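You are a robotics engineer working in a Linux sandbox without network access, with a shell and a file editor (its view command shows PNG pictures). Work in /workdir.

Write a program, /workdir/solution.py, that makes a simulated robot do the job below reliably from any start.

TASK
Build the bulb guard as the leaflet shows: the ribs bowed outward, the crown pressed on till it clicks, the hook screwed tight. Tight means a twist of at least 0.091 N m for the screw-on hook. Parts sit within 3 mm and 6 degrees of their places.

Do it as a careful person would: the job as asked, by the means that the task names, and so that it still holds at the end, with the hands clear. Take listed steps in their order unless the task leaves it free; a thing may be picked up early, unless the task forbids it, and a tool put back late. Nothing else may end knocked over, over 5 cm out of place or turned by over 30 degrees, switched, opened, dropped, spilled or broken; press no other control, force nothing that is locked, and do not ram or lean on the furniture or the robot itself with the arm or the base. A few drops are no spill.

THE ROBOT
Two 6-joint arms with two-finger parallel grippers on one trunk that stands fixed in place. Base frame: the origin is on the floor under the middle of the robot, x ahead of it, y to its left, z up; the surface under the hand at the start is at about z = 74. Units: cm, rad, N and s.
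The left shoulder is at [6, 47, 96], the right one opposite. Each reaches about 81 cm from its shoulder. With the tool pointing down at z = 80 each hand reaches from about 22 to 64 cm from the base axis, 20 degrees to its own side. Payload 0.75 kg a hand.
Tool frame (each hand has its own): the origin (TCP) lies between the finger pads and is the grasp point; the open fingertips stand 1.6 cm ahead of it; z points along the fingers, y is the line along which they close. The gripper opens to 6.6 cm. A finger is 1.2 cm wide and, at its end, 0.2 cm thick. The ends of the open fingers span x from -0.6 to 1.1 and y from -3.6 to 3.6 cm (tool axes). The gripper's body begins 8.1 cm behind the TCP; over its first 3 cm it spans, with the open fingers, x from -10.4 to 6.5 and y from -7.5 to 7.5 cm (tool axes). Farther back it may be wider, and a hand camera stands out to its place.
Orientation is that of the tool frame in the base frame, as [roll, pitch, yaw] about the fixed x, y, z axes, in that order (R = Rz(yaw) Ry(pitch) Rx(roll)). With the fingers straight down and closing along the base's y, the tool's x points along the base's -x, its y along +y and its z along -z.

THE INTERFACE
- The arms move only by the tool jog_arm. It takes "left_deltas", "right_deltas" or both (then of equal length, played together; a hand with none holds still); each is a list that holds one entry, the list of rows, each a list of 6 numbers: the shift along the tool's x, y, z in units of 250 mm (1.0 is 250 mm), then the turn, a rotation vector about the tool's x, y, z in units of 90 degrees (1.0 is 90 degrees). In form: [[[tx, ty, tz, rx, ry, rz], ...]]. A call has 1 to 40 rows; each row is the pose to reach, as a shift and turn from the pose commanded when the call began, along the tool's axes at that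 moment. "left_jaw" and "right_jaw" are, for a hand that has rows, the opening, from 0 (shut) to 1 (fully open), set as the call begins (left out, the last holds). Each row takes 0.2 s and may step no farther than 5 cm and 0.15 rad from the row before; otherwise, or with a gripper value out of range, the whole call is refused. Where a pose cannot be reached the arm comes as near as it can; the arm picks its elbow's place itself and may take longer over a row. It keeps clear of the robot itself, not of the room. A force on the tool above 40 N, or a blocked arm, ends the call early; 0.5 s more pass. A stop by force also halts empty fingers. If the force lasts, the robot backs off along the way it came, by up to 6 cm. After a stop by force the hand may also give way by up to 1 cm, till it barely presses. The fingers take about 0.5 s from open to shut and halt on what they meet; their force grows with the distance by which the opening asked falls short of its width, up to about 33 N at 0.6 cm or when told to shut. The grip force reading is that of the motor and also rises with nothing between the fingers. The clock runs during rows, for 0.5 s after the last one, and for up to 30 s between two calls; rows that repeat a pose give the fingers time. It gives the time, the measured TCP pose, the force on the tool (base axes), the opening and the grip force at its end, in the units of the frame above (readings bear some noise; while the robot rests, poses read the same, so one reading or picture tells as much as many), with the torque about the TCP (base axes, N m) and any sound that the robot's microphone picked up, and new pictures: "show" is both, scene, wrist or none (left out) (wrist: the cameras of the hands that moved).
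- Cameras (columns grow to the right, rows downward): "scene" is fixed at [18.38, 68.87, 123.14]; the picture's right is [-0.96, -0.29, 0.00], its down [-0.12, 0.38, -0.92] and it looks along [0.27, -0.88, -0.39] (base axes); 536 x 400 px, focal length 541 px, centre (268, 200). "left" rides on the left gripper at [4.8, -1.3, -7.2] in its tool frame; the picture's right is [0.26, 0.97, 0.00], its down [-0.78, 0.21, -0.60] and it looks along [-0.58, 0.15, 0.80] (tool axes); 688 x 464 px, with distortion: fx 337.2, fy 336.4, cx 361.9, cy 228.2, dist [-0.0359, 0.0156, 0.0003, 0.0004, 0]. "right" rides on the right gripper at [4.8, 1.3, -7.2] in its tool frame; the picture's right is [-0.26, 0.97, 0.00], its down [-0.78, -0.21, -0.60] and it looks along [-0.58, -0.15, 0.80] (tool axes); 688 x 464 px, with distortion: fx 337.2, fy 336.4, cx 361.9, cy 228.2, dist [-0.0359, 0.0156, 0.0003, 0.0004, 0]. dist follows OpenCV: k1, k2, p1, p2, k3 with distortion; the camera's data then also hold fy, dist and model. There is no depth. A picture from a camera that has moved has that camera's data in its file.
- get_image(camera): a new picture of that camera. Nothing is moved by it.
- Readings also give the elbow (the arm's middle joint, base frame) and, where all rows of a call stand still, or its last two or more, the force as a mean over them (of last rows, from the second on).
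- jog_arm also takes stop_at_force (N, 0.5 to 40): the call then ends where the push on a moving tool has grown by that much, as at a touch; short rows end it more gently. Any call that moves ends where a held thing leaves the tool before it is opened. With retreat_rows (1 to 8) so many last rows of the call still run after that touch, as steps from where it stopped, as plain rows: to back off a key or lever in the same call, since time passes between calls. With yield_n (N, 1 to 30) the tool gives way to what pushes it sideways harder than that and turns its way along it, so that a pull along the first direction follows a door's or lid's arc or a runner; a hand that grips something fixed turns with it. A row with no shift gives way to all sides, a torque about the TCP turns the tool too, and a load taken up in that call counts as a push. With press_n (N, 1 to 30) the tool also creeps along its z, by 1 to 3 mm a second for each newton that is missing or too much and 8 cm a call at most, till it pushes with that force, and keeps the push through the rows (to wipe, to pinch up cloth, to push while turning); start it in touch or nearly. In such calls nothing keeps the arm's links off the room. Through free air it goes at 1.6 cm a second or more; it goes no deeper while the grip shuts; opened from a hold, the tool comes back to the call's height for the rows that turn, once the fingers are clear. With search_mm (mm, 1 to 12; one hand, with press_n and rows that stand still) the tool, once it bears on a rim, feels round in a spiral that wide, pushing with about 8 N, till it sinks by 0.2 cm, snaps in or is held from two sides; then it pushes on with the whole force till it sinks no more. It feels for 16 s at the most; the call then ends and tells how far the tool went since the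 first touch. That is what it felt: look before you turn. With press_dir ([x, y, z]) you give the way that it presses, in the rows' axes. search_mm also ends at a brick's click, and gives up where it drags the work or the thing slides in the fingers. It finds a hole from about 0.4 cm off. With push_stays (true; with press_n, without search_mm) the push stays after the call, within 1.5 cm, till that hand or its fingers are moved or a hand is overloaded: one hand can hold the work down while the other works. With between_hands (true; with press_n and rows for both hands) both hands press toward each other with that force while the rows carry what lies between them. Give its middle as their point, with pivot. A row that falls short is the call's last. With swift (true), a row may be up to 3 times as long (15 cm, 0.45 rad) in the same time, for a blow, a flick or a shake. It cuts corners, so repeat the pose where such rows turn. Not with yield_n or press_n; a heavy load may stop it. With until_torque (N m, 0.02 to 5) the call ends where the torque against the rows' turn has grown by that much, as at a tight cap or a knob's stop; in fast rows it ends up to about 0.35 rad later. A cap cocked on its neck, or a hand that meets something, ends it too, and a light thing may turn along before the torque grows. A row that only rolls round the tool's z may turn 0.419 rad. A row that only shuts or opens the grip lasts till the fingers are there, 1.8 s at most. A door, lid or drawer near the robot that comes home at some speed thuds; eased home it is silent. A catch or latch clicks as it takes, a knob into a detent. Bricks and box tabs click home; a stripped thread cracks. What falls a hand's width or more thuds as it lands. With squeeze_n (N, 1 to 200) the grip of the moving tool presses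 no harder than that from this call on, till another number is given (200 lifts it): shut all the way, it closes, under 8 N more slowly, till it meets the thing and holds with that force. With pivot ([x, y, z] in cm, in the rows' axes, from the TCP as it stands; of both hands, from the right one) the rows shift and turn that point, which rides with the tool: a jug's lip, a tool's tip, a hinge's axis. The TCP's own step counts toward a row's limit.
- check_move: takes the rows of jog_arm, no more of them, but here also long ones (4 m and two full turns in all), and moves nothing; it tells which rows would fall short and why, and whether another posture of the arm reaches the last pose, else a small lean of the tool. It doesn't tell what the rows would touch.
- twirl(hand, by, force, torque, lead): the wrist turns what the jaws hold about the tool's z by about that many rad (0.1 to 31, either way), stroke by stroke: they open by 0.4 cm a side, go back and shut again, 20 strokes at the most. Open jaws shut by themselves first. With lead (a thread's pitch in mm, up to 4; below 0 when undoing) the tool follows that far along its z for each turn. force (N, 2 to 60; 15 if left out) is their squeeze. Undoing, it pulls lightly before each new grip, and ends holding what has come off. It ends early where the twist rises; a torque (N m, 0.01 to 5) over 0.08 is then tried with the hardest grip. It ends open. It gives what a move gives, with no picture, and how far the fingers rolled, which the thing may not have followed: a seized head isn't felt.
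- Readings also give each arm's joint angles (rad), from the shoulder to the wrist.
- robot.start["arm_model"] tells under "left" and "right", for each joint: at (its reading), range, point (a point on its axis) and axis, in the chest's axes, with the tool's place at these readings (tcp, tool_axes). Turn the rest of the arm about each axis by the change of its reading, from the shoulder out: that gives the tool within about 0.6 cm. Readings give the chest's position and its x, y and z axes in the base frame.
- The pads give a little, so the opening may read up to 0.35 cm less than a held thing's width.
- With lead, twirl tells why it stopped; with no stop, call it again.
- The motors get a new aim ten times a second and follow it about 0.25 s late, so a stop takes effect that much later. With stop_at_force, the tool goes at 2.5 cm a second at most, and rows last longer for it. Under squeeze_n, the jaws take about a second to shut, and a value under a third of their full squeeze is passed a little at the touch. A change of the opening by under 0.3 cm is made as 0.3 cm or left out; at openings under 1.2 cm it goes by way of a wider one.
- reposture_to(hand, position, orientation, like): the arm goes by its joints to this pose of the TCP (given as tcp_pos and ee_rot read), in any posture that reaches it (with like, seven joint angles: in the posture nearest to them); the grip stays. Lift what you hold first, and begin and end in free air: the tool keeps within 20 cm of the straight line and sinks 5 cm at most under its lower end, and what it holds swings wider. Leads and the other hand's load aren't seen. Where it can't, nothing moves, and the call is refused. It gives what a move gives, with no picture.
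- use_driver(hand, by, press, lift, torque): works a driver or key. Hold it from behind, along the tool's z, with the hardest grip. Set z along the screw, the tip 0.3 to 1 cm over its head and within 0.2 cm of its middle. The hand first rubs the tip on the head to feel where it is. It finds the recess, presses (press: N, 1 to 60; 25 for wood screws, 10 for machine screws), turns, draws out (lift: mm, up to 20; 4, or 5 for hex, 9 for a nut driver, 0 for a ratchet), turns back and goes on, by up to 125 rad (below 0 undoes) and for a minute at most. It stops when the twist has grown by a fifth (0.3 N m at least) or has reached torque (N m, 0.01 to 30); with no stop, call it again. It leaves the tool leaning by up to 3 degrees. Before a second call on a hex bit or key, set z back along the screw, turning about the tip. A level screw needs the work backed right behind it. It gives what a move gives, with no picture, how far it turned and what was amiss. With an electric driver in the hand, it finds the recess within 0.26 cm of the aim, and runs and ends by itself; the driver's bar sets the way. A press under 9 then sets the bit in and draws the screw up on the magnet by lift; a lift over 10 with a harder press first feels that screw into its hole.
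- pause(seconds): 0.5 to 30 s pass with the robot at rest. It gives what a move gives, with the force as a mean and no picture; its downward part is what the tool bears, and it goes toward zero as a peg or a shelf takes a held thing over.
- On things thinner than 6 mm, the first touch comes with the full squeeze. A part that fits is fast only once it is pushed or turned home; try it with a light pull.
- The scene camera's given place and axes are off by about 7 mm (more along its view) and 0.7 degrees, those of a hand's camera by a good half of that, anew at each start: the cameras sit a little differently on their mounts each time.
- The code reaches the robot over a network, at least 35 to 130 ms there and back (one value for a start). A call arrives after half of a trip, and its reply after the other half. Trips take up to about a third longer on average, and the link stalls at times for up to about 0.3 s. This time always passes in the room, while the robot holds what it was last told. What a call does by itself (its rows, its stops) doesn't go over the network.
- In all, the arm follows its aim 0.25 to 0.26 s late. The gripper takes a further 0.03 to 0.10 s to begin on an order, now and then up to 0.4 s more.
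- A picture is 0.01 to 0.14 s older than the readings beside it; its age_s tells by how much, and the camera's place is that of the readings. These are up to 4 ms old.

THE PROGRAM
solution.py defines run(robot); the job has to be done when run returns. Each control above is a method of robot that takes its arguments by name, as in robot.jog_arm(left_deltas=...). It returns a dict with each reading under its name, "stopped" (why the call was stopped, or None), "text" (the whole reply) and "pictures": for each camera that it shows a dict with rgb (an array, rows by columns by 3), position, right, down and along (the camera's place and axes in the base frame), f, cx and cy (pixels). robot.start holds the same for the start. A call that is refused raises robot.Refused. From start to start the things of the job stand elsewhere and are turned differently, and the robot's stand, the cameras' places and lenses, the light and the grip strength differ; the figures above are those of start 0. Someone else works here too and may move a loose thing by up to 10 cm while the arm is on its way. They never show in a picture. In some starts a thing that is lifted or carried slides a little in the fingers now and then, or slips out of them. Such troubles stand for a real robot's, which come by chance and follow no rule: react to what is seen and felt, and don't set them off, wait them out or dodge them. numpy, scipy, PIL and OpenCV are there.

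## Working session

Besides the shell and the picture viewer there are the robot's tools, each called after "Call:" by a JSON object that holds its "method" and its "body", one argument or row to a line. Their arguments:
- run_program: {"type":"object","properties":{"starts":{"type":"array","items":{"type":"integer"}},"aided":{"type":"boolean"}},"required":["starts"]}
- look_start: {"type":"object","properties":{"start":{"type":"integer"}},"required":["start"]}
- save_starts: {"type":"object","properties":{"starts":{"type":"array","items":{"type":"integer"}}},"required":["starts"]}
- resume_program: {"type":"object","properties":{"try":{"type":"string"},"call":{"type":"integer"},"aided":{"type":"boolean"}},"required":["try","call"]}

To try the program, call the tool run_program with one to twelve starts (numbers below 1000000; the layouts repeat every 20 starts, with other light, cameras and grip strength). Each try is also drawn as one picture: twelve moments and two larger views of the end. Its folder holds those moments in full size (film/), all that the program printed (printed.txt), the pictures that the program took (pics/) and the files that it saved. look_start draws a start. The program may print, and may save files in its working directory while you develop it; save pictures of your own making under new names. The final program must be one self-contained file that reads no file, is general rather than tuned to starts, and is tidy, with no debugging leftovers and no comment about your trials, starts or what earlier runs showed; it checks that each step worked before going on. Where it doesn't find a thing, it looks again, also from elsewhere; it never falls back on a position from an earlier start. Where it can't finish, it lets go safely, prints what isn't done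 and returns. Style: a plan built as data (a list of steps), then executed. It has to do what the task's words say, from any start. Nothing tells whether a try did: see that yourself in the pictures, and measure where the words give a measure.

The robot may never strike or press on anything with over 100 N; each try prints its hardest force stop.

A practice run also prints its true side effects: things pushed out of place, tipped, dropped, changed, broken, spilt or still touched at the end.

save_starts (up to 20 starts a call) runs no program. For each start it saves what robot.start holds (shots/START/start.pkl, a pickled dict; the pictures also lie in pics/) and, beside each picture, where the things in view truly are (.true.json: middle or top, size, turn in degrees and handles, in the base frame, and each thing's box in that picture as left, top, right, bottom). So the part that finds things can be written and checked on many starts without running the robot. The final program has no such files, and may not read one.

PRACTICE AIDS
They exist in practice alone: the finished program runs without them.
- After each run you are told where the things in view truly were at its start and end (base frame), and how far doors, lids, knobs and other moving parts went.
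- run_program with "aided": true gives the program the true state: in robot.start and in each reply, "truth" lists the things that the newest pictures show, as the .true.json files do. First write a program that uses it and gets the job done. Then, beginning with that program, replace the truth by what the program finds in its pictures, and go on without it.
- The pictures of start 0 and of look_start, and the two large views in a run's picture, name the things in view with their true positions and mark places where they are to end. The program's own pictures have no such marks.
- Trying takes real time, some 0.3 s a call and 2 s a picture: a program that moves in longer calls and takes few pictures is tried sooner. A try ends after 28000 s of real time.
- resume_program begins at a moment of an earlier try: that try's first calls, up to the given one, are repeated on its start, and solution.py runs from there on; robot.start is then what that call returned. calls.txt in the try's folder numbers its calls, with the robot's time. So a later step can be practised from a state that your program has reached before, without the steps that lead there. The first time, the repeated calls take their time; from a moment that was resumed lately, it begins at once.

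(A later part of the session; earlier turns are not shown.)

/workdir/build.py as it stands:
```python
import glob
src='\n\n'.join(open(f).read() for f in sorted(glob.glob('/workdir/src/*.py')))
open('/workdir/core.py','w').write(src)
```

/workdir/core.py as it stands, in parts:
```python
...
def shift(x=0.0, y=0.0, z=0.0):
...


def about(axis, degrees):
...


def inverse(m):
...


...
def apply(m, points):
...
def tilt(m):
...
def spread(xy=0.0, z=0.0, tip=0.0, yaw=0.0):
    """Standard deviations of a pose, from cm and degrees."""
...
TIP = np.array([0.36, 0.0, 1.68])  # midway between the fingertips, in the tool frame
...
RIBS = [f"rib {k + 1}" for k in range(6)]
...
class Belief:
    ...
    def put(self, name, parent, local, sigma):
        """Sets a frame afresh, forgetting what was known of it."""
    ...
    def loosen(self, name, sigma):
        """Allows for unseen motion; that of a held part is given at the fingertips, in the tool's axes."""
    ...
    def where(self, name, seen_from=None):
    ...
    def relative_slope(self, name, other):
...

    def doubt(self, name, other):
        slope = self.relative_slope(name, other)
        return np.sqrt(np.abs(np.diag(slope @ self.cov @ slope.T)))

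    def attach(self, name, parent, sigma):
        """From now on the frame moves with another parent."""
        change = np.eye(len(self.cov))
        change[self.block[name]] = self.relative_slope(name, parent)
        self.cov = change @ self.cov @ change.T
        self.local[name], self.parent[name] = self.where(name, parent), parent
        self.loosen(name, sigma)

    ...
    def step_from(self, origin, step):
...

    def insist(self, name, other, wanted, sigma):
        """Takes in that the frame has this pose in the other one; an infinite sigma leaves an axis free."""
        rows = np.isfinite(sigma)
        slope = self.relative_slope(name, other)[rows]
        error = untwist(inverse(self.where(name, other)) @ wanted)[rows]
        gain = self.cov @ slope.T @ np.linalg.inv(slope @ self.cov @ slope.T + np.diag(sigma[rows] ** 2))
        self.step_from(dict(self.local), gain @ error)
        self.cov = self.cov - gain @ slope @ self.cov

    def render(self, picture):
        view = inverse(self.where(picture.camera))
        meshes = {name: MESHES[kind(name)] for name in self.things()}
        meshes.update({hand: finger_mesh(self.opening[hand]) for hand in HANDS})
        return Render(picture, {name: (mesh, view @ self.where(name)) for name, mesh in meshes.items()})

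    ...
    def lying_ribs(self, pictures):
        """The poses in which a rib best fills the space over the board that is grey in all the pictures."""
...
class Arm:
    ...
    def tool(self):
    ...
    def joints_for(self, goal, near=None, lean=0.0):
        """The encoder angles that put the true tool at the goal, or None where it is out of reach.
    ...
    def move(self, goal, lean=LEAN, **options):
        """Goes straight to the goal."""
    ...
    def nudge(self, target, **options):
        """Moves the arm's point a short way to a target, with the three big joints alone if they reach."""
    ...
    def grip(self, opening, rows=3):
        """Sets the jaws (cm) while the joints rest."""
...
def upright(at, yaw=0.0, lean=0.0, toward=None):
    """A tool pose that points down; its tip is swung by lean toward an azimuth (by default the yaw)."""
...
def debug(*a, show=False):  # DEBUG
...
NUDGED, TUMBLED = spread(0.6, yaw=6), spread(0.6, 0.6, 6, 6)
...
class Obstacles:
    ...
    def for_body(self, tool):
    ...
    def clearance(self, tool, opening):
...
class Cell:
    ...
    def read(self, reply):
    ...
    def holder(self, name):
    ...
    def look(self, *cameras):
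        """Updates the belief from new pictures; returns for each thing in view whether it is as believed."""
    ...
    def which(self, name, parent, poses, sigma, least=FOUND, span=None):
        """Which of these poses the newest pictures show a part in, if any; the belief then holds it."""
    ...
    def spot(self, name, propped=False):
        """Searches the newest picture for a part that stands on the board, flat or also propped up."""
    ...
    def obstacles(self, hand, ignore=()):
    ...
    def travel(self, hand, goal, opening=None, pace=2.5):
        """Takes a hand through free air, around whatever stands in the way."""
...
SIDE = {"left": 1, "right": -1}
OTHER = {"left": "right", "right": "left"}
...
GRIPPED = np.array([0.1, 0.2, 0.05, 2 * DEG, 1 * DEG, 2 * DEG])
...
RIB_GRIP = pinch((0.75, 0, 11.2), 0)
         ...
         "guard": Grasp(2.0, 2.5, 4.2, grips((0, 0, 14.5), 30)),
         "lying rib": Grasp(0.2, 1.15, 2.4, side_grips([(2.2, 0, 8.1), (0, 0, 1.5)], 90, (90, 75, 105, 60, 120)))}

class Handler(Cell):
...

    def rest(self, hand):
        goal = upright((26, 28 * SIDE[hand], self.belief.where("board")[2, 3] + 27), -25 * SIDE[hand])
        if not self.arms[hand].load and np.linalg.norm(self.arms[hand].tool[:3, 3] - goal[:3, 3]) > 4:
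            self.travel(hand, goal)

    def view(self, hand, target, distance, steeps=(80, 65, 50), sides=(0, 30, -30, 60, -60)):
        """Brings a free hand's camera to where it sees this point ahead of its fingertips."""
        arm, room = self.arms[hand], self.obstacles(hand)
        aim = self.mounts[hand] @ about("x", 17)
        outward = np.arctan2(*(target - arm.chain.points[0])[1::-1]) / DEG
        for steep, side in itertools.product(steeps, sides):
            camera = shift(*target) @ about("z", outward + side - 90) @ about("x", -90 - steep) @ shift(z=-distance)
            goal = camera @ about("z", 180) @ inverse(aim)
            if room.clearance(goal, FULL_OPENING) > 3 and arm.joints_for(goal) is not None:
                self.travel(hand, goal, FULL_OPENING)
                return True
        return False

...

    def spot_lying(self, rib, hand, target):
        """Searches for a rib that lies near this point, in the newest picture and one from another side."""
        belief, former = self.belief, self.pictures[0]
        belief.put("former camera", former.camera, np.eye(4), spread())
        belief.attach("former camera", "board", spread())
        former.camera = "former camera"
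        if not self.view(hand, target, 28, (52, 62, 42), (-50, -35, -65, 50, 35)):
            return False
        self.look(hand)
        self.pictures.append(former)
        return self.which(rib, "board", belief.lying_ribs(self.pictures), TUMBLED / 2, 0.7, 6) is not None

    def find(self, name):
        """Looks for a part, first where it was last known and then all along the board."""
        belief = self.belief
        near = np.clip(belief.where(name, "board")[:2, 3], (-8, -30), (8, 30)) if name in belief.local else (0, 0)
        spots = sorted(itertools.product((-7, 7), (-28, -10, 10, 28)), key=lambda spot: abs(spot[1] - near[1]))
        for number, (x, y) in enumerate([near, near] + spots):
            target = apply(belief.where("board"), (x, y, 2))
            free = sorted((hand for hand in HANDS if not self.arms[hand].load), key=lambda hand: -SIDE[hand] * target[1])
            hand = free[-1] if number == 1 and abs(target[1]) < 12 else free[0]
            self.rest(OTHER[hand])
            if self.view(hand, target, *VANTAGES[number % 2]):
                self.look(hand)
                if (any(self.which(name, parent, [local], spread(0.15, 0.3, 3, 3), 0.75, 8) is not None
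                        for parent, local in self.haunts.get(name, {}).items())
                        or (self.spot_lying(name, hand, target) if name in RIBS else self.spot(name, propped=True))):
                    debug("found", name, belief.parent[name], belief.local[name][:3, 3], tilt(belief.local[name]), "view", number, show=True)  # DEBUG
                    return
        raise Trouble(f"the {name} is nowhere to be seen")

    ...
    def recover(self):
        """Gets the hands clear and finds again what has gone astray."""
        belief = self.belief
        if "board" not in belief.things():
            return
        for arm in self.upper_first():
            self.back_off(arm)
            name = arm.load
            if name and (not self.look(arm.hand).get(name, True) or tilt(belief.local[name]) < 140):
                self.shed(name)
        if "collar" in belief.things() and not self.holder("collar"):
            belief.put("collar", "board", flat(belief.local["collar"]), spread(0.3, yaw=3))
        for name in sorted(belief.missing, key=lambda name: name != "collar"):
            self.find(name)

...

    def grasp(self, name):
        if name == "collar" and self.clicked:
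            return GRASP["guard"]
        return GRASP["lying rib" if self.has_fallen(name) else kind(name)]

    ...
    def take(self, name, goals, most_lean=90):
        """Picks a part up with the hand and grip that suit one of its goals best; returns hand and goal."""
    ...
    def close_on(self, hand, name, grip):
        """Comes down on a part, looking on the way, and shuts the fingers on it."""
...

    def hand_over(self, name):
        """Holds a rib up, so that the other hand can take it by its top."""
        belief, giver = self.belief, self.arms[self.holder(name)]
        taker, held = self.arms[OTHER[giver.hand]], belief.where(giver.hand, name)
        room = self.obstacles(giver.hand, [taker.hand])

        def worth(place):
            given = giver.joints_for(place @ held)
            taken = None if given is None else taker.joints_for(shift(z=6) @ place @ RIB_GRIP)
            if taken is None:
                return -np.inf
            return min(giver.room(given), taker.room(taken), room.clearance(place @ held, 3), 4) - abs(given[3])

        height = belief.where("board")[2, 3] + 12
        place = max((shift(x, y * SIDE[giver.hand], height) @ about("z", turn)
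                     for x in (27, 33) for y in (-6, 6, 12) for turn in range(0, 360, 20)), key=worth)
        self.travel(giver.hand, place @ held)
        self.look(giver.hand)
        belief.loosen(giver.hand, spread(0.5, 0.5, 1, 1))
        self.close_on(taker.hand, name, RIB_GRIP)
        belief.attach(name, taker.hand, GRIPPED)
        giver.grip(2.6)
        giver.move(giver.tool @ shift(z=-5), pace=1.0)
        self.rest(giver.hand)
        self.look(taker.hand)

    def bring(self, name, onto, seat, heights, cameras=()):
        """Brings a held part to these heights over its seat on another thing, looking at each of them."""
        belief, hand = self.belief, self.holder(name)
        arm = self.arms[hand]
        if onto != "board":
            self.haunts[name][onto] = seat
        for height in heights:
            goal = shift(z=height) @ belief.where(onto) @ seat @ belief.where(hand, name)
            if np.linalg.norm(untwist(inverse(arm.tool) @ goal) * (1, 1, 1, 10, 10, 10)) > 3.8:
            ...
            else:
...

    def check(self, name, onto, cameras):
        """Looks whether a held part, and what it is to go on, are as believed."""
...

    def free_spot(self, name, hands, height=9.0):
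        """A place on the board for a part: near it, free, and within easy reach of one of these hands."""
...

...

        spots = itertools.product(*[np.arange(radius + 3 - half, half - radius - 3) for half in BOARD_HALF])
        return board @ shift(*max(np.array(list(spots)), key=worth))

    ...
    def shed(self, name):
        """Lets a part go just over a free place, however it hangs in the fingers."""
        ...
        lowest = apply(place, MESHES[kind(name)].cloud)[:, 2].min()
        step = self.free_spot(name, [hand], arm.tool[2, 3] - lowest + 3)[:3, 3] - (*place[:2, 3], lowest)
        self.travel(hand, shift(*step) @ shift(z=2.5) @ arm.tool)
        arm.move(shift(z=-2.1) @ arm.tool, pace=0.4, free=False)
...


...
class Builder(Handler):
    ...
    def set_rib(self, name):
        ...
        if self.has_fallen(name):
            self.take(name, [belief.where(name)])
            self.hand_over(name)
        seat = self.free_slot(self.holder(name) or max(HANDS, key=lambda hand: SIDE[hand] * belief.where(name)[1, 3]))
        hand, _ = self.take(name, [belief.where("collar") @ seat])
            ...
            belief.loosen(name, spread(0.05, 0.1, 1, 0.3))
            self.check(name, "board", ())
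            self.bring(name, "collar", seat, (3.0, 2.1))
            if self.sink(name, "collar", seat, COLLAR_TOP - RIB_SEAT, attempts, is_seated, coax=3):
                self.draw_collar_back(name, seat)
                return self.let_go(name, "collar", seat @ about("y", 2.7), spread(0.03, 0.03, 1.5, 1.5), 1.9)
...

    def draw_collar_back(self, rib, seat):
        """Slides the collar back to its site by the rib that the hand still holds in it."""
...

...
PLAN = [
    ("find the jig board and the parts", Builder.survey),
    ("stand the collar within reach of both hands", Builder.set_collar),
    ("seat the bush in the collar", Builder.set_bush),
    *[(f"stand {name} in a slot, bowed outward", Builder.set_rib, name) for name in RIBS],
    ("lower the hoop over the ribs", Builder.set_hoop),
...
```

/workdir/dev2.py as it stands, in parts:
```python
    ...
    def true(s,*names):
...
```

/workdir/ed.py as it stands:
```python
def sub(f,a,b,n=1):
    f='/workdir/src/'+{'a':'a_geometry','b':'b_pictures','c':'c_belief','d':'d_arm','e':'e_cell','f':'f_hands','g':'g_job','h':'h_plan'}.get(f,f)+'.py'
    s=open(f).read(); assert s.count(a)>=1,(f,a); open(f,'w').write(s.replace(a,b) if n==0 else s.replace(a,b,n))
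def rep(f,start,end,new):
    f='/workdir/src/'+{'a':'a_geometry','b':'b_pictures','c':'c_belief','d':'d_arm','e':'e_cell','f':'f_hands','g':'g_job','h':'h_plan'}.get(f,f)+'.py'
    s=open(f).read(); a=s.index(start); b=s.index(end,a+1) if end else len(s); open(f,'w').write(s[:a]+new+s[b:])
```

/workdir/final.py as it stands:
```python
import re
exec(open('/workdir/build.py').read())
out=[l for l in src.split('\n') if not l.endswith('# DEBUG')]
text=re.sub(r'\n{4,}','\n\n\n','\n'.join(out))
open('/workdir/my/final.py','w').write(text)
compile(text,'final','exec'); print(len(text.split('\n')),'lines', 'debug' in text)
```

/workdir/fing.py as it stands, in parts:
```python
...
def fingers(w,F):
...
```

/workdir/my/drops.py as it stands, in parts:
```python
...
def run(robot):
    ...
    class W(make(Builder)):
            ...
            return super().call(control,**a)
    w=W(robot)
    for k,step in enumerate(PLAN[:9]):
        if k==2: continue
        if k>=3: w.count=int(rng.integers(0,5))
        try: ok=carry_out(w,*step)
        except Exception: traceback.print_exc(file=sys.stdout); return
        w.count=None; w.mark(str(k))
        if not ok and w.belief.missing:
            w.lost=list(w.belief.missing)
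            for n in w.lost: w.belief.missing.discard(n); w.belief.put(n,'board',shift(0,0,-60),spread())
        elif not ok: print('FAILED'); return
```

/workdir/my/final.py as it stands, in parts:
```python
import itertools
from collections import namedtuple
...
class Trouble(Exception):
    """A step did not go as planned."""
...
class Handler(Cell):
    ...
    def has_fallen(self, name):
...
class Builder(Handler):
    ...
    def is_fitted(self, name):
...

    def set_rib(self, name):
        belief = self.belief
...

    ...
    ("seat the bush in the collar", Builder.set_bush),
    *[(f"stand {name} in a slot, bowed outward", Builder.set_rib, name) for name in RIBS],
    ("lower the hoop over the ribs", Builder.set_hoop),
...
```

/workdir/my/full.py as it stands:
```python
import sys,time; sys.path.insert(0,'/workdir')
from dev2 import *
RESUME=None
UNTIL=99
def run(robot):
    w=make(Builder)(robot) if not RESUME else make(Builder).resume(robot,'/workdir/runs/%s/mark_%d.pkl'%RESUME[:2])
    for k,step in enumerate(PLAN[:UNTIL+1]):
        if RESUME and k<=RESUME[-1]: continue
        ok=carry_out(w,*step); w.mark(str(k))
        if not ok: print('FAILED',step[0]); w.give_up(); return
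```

View /workdir/my/m1.jpg

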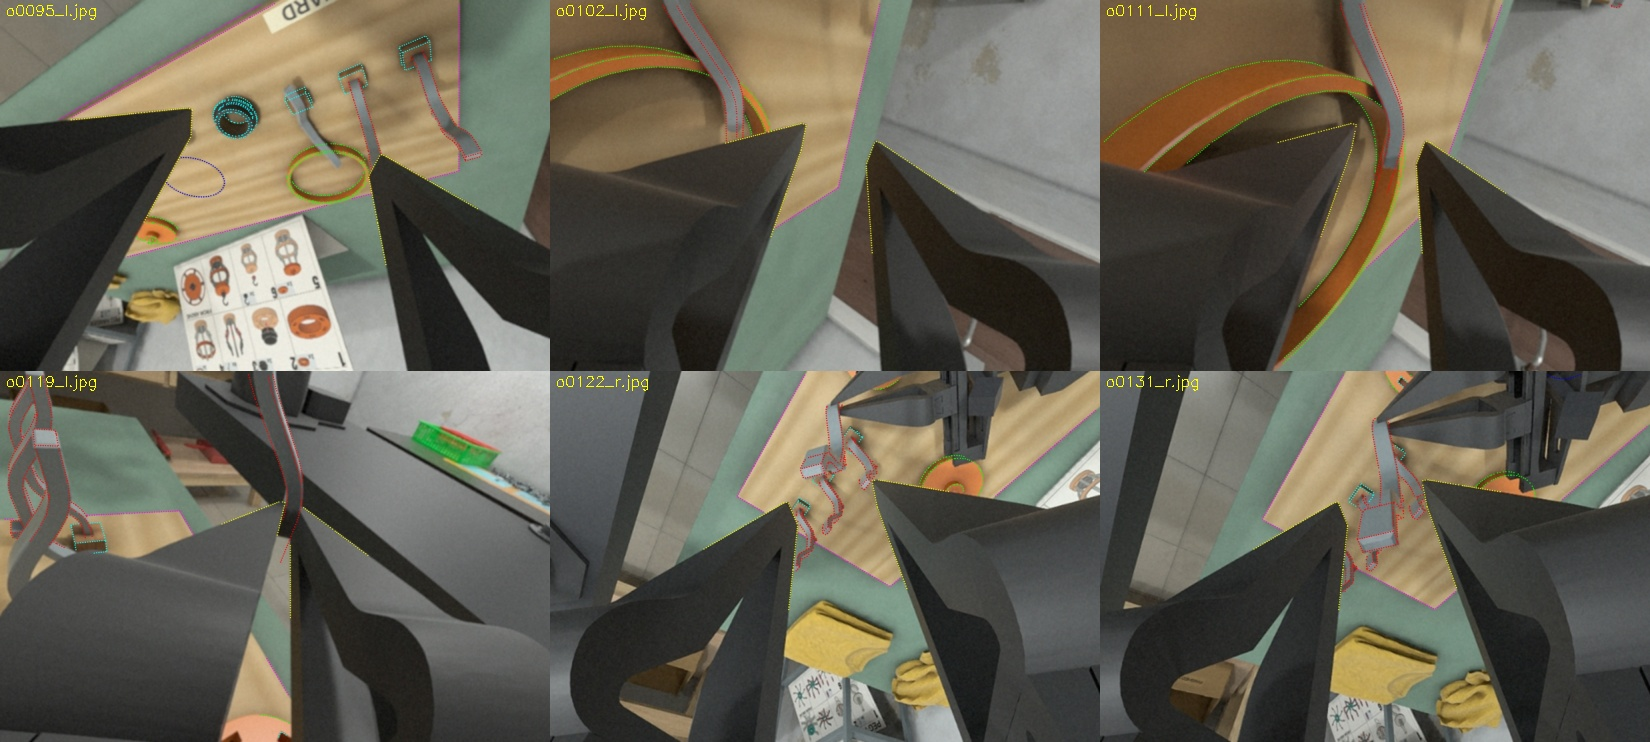

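```bash
cd /workdir && cat > my/e63.py <<'EOF'
from ed import *
rep('f_hands','    def spot_lying(','    def find(self, name):','''    def spot_lying(self, rib, hand, target):
        """Searches for a rib that lies near this point, in the newest picture and two from other sides."""
        belief, pictures = self.belief, self.pictures
        for side in (1, -1):
            former = f"former camera {side}"
            belief.put(former, pictures[0].camera, np.eye(4), spread())
            belief.attach(former, "board", spread())
            pictures[0].camera = former
            if self.view(hand, target, 27, (50, 60, 40), side * np.array([55, 70, 40, 25])):
                self.look(hand)
                pictures = self.pictures + pictures
        self.pictures = pictures
        poses = belief.lying_ribs(pictures) if len(pictures) > 1 else []
        return self.which(rib, "board", poses, TUMBLED / 2, 0.75, 6) is not None

''')
sub('f_hands','90, (90, 75, 105, 60, 120)))}','90, (90, 105, 120)))}')
rep('f_hands','    def rest(self, hand):','    def view(','''    def aside(self, hand):
        goal = upright((26, 28 * SIDE[hand], self.belief.where("board")[2, 3] + 27), -25 * SIDE[hand])
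        if np.linalg.norm(self.arms[hand].tool[:3, 3] - goal[:3, 3]) > 4:
            self.travel(hand, goal)

    def rest(self, hand):
        if not self.arms[hand].load:
            self.aside(hand)

''')
sub('f_hands','''            if name and (not self.look(arm.hand).get(name, True) or tilt(belief.local[name]) < 140):
                self.shed(name)''','''            if name and not (self.look(arm.hand).get(name, True)
                             and (tilt(belief.local[name]) > 140 or self.is_held_across(name))):
                self.shed(name)''')
sub('f_hands','''    def grasp(self, name):''','''    def is_held_across(self, name):
        return name in RIBS and self.holder(name) and apply(inverse(self.belief.local[name]), TIP)[2] < 9.5

    def grasp(self, name):''')
rep('f_hands','    def hand_over(','    def bring(','''    def hand_over(self, name):
        """Holds a rib up, so that the other hand can take it by its top."""
        belief, giver = self.belief, self.arms[self.holder(name)]
        taker, held = self.arms[OTHER[giver.hand]], belief.where(giver.hand, name)
        self.rest(taker.hand)
        room = self.obstacles(giver.hand, [taker.hand])

        def worth(place):
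            given = giver.joints_for(place @ held)
            taken = None if given is None else taker.joints_for(shift(z=6) @ place @ RIB_GRIP)
            if taken is None:
                return -np.inf
            clear = min(room.clearance(place @ held, 3), room.for_body(place @ held @ shift(z=-8)))
            return min(giver.room(given), taker.room(taken), clear, 4) - abs(given[3])

        height = belief.where("board")[2, 3] + 12
        place = max((shift(x, y * SIDE[giver.hand], height) @ about("z", turn)
                     for x in (30, 35, 40) for y in (-6, 6, 12, 18) for turn in range(0, 360, 20)), key=worth)
        self.travel(giver.hand, place @ held)
        self.look(giver.hand)
        belief.loosen(giver.hand, spread(0.5, 0.5, 1, 1))
        self.close_on(taker.hand, name, RIB_GRIP)
        belief.attach(name, taker.hand, GRIPPED)
        giver.grip(2.6)
        giver.move(giver.tool @ shift(z=-4), pace=1.0)
        self.aside(taker.hand)
        self.aside(giver.hand)

''')
sub('f_hands','''    def free_spot(self, name, hands, height=9.0):''','''    def free_spot(self, name, hands, height=9.0, inset=3.0):''')
sub('f_hands','''np.arange(radius + 3 - half, half - radius - 3)''','''np.arange(radius + inset - half, half - radius - inset)''')
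sub('f_hands','''        step = self.free_spot(name, [hand], arm.tool[2, 3] - lowest + 3)[:3, 3] - (*place[:2, 3], lowest)
        self.travel(hand, shift(*step) @ shift(z=2.5) @ arm.tool)''','''        spot = self.free_spot(name, [hand], arm.tool[2, 3] - lowest + 3, 11 if name in RIBS else 4)
        self.travel(hand, shift(*spot[:3, 3] - (*place[:2, 3], lowest - 2.5)) @ arm.tool)''')
sub('g_job','''            self.take(name, [belief.where(name)])
            self.hand_over(name)''','''            self.take(name, [belief.where(name)])
        if self.is_held_across(name):
            self.hand_over(name)''')
sub('g_job','''            self.check(name, "board", ())
            self.bring(name, "collar", seat, (3.0, 2.1))''','''            self.check(name, "board", ())
            if attempts[0] or np.linalg.norm((belief.where(hand, name) - RIB_GRIP)[:3, 3]) > 0.7:
                self.feel_foot(name)
            self.bring(name, "collar", seat, (3.0, 2.1))''')
sub('g_job','''    def draw_collar_back(''','''    def feel_foot(self, rib):
        """Touches a hanging rib down on the board, to learn how far it has slid in the fingers."""
        belief, arm = self.belief, self.arms[self.holder(rib)]
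        arm.move(shift(z=1.2 - belief.where(rib, "board")[2, 3]) @ arm.tool, pace=0.5)
        for _ in range(8):
            foot = apply(arm.tool, arm.point)
            arm.nudge(foot - (0, 0, 0.4), pace=0.2, free=False)
            if apply(arm.tool, arm.point)[2] > foot[2] - 0.1:
                break
        self.check(rib, "board", ())
        debug("felt", belief.where(rib, "board")[2, 3], belief.where(arm.hand, rib)[:3, 3] - RIB_GRIP[:3, 3], show=True)  # DEBUG
        belief.loosen(rib, spread(0.05, 0.5, 1, 0.3))
        belief.touches(rib, "board")
        arm.move(shift(z=3) @ arm.tool, pace=0.7)
        self.check(rib, "board", ())

    def draw_collar_back(''')
rep('c_belief','    def insist(','    def render(','''    def touches(self, name, base):
        """Takes in that a part's origin lies on another thing's ground plane."""
        slope = self.relative_slope(name, base)[2]
        gain = self.cov @ slope / (slope @ self.cov @ slope + 0.03**2)
        self.step_from(dict(self.local), -gain * self.where(name, base)[2, 3])
        self.cov = self.cov - np.outer(gain, slope @ self.cov)

''')
rep('c_belief','    def doubt(','    def attach(','')
sub('c_belief','''[:6]]''','''[:8]]''')
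EOF
PYTHONPATH=/workdir python3 my/e63.py && python3 build.py && python3 - <<'EOF'
s=open('/workdir/my/drops.py').read()
s=s.replace("    for k,step in enumerate(PLAN[:9]):","    import core; core.TRIES=3\n    for k,step in enumerate(PLAN[:9]):\n        if k in (5,8): continue")
s=s.replace("int(rng.integers(0,5))","int(rng.integers(0,3))")
s=s.replace("""        if not ok and w.belief.missing:
            w.lost=list(w.belief.missing)
            for n in w.lost: w.belief.missing.discard(n); w.belief.put(n,'board',shift(0,0,-60),spread())
        elif not ok: print('FAILED'); return""","""        if not ok: print('FAILED'); return
    w.true('rib')""")
s=s.replace("    w=W(robot)","""        def find(s,name):
            s.finds=getattr(s,'finds',0)+1
            try: return super().find(name)
            except Trouble as e: print(e); raise SystemExit
    w=W(robot)""")
s=s.replace("except Exception: traceback","except SystemExit: return\n        except Exception: traceback")
open('/workdir/my/drops.py','w').write(s)
EOF
cp my/drops.py solution.py; tail -22 solution.py
```

```text
                    s.arms[h].reposture(s.arms[h].angles)
                    super().call('get_image',camera='scene')
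                    for t in s.truth['things'] if isinstance(s.truth,dict) else s.truth:
                        if kind(name) in t['name'] and (t['tilt']>6 or kind(name)!='rib'): print('  true',apply(inverse(s.belief.where('board')),t['centre']),t['yaw'],t['tilt'],t['foot_top_z'])
                    raise Trouble('dropped')
            return super().call(control,**a)
        def find(s,name):
            s.finds=getattr(s,'finds',0)+1
            try: return super().find(name)
            except Trouble as e: print(e); raise SystemExit
    w=W(robot)
    import core; core.TRIES=3
    for k,step in enumerate(PLAN[:9]):
        if k in (5,8): continue
        if k==2: continue
        if k>=3: w.count=int(rng.integers(0,3))
        try: ok=carry_out(w,*step)
        except SystemExit: return
        except Exception: traceback.print_exc(file=sys.stdout); return
        w.count=None; w.mark(str(k))
        if not ok: print('FAILED'); return
    w.true('rib')
```

Call:
{"method": "run_program", "body": {
  "starts": [2,3,5],
  "aided": true
}}

```text
start 2: the program ran to its end; ended at 165 s after 81 calls; force stops 0; side effects: none; picture: runs/059_start2/film.png
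truly, at the start (base frame, cm): guard collar middle [43.1, -0.6, 76.9], turned -92.0 degrees; holder bush middle [36.0, 12.6, 77.3], turned -92.0 degrees; curved guard rib middle [39.4, 20.0, 82.9], turned -2.0 degrees; curved guard rib middle [39.6, 26.2, 82.9], turned -2.0 degrees; curved guard rib middle [39.8, 32.4, 82.9], turned -2.0 degrees; curved guard rib middle [37.2, -21.0, 82.9], turned -2.0 degrees; curved guard rib middle [37.0, -27.2, 82.9], turned -2.0 degrees; curved guard rib middle [36.9, -33.4, 82.9], turned -2.0 degrees; guard hoop middle [51.1, 18.1, 76.8], turned -92.0 degrees; guard crown middle [51.1, -17.9, 77.7], turned -92.0 degrees; screw-on hook middle [35.7, -13.0, 78.9], turned -92.0 degrees; bulb guard jig board middle [43.1, -0.6, 75.6], turned -92.0 degrees; bulb guard leaflet middle [73.3, 5.2, 87.3], turned -93.0 degrees
truly, at the end (base frame, cm): guard collar middle [32.7, 0.9, 76.9], turned -32.0 degrees; holder bush middle [36.0, 12.6, 77.3], turned -92.0 degrees; curved guard rib middle [40.6, 21.9, 77.7], turned -95.0 degrees; curved guard rib middle [39.6, 26.2, 82.9], turned -2.0 degrees; curved guard rib middle [39.8, 32.4, 82.9], turned -2.0 degrees; curved guard rib middle [37.2, -21.0, 82.9], turned -2.0 degrees; curved guard rib middle [37.0, -27.2, 82.9], turned -2.0 degrees; curved guard rib middle [36.9, -33.4, 82.9], turned -2.0 degrees; guard hoop middle [51.3, 18.1, 76.8], turned -92.0 degrees; guard crown middle [51.1, -17.9, 77.7], turned -92.0 degrees; screw-on hook middle [35.7, -13.0, 78.9], turned -92.0 degrees; bulb guard jig board middle [43.1, -0.6, 75.6], turned -92.0 degrees
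M0@18 M1@45 
DROP rib 1 from [-9.42 20.71  4.4 ] call 61
  true [-3.82 22.78  1.64] -95.0 85 [76.1, 79.4]
stand rib 1 in a slot, bowed outward: dropped
found rib 1 board [-9.92 23.92  0.54] 84.96 view 0
stand rib 1 in a slot, bowed outward: no hand has a grip on the rib 1
stand rib 1 in a slot, bowed outward: no hand has a grip on the rib 1
M3@81 FAILED

start 3: the program ran to its end; ended at 707 s after 368 calls; force stops 0; side effects: none; picture: runs/059_start3/film.png
truly, at the start (base frame, cm): guard collar middle [44.8, 10.8, 76.9], turned -91.0 degrees; holder bush middle [37.6, 23.9, 77.3], turned -91.0 degrees; curved guard rib middle [40.9, 31.4, 82.9], turned -1.0 degrees; curved guard rib middle [41.1, 37.6, 82.9], turned -1.0 degrees; curved guard rib middle [41.2, 43.8, 82.9], turned -1.0 degrees; curved guard rib middle [39.2, -9.6, 82.9], turned -1.0 degrees; curved guard rib middle [39.0, -15.8, 82.9], turned -1.0 degrees; curved guard rib middle [38.9, -22.0, 82.9], turned -1.0 degrees; guard hoop middle [52.7, 29.6, 76.8], turned -91.0 degrees; guard crown middle [53.0, -6.4, 77.7], turned -91.0 degrees; screw-on hook middle [37.6, -1.6, 78.9], turned -91.0 degrees; bulb guard jig board middle [44.8, 10.8, 75.6], turned -91.0 degrees; bulb guard leaflet middle [77.2, 1.7, 87.3], turned -79.0 degrees
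truly, at the end (base frame, cm): guard collar middle [34.4, -0.5, 76.9], turned -94.0 degrees; holder bush middle [37.6, 23.9, 77.3], turned -91.0 degrees; curved guard rib middle [38.6, 1.5, 83.1], turned 26.0 degrees; curved guard rib middle [38.3, -3.1, 83.1], turned -34.0 degrees; curved guard rib middle [41.2, 43.8, 82.9], turned -1.0 degrees; curved guard rib middle [34.7, 4.1, 83.1], turned 86.0 degrees; curved guard rib middle [38.7, -13.2, 77.3], turned -140.0 degrees; curved guard rib middle [38.9, -22.0, 82.9], turned -1.0 degrees; guard hoop middle [52.7, 29.6, 76.8], turned -91.0 degrees; guard crown middle [53.0, -6.4, 77.7], turned -91.0 degrees; screw-on hook middle [36.9, 15.6, 78.9], turned 119.0 degrees; bulb guard jig board middle [44.8, 10.8, 75.6], turned -91.0 degrees
M0@18 M1@75 
DROP rib 1 from [-5.99 20.51  2.51] call 87
stand rib 1 in a slot, bowed outward: dropped
found rib 1 board [-5.99 20.5  -0.07] 3.37 view 0
M3@140 
DROP rib 2 from [-1.81 26.99  2.85] call 154
  true [ 5.26 26.65  1.85] -1.0 67 [73.6, 82.0]
stand rib 2 in a slot, bowed outward: dropped
found rib 2 board [-1.45 27.    0.19] 66.82 view 0
trace rib 2 left True 0.98 [ 1.03  0.02 -0.18  0.51 -6.55  0.73] call 201
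M4@235 
DROP rib 4 from [-10.47 -21.03   4.37] call 251
  true [ -1.86 -21.33   1.63] 177.0 103 [74.5, 80.7]
stand rib 4 in a slot, bowed outward: dropped
found rib 4 board [ -8.07 -20.99   4.43] 103.09 view 0
M6@330 
DROP rib 5 from [-10.58 -19.14   5.82] call 349
  true [ -5.96 -24.31   1.33] -140.0 98 [75.3, 79.3]
stand rib 5 in a slot, bowed outward: dropped
found rib 5 board [  0.24 -29.39   0.81] 81.84 view 0
stand rib 5 in a slot, bowed outward: no hand has a grip on the rib 5
stand rib 5 in a slot, bowed outward: no hand has a grip on the rib 5
M7@368 FAILED

start 5: the program ran to its end; ended at 516 s after 288 calls; force stops 0; side effects: none; picture: runs/059_start5/film.png
truly, at the start (base frame, cm): guard collar middle [41.9, 15.1, 76.9], turned -90.0 degrees; holder bush middle [34.3, 28.1, 77.3], turned -90.0 degrees; curved guard rib middle [37.5, 35.6, 82.9], turned 0.0 degrees; curved guard rib middle [37.4, 41.8, 82.9], turned 0.0 degrees; curved guard rib middle [37.4, 48.0, 82.9], turned 0.0 degrees; curved guard rib middle [36.7, -5.4, 82.9], turned 0.0 degrees; curved guard rib middle [36.7, -11.6, 82.9], turned 0.0 degrees; curved guard rib middle [36.7, -17.8, 82.9], turned 0.0 degrees; guard hoop middle [49.3, 34.1, 76.8], turned -90.0 degrees; guard crown middle [50.5, -1.9, 77.7], turned -90.0 degrees; screw-on hook middle [34.9, 2.5, 78.9], turned -90.0 degrees; bulb guard jig board middle [41.9, 15.1, 75.6], turned -90.0 degrees; bulb guard leaflet middle [70.0, 9.6, 87.3], turned -91.0 degrees
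truly, at the end (base frame, cm): guard collar middle [32.5, 0.7, 76.9], turned -30.0 degrees; holder bush middle [34.3, 28.1, 77.3], turned -90.0 degrees; curved guard rib middle [36.6, 3.0, 83.1], turned 30.0 degrees; curved guard rib middle [36.6, -1.6, 83.1], turned -30.0 degrees; curved guard rib middle [37.4, 48.0, 82.9], turned 0.0 degrees; curved guard rib middle [39.1, -10.2, 76.6], turned -108.0 degrees; curved guard rib middle [36.7, -11.7, 82.9], turned 0.0 degrees; curved guard rib middle [36.7, -17.8, 82.9], turned 0.0 degrees; guard hoop middle [49.3, 34.1, 76.8], turned -90.0 degrees; guard crown middle [50.4, -1.9, 77.7], turned -90.0 degrees; screw-on hook middle [31.9, 16.7, 78.9], turned 121.0 degrees; bulb guard jig board middle [41.9, 15.1, 75.6], turned -90.0 degrees
M0@18 M1@73 
DROP rib 1 from [-5.81 20.48  2.38] call 85
stand rib 1 in a slot, bowed outward: dropped
found rib 1 board [-6.   20.49 -0.06] 3.58 view 0
M3@153 
DROP rib 2 from [-1.84 27.04  2.81] call 168
  true [ 5.63 26.57  1.67] 0.0 67 [73.6, 82.0]
stand rib 2 in a slot, bowed outward: dropped
found rib 2 board [-1.55 27.08  0.22] 66.95 view 0
M4@250 
DROP rib 4 from [-11.08 -20.14   5.18] call 269
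  true [ -2.81 -25.56   0.5 ] -108.0 90 [76.1, 77.1]
stand rib 4 in a slot, bowed outward: dropped
found rib 4 board [ -9.   -21.88   0.58] 90.4 view 0
stand rib 4 in a slot, bowed outward: no hand has a grip on the rib 4
stand rib 4 in a slot, bowed outward: no hand has a grip on the rib 4
M6@288 FAILED
```

```bash
cd /workdir && cat > my/e64.py <<'EOF'
from ed import *
rep('g_job','    def set_rib(self, name):','        if self.is_held_across(name):','''    def next_rib(self, loose):
        """The rib that is in hand; else one that has fallen, once it can be got at; else the next in its holder."""
        for name in sorted(loose, key=lambda name: (not self.holder(name), not self.has_fallen(name))):
            with contextlib.suppress(NoGrip):
                if self.has_fallen(name):
                    self.take(name, [self.belief.where(name)])
                return name
        raise Trouble("a fallen rib lies where no hand gets at it")

    def set_rib(self, count):
        belief, loose = self.belief, [name for name in RIBS if not self.is_fitted(name)]
        if len(RIBS) - len(loose) >= count:
            return
        name = self.next_rib(loose)
''')
sub('a_geometry','import itertools','import contextlib\nimport itertools')
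sub('h_plan','''*[(f"stand {name} in a slot, bowed outward", Builder.set_rib, name) for name in RIBS],''','''*[(f"stand rib {count} of 6 in a slot, bowed outward", Builder.set_rib, count) for count in range(1, 7)],''')
EOF
PYTHONPATH=/workdir python3 my/e64.py && python3 final.py && cp my/full.py solution.py && cp -r src my/src_060
```

```text
2094 lines False
```

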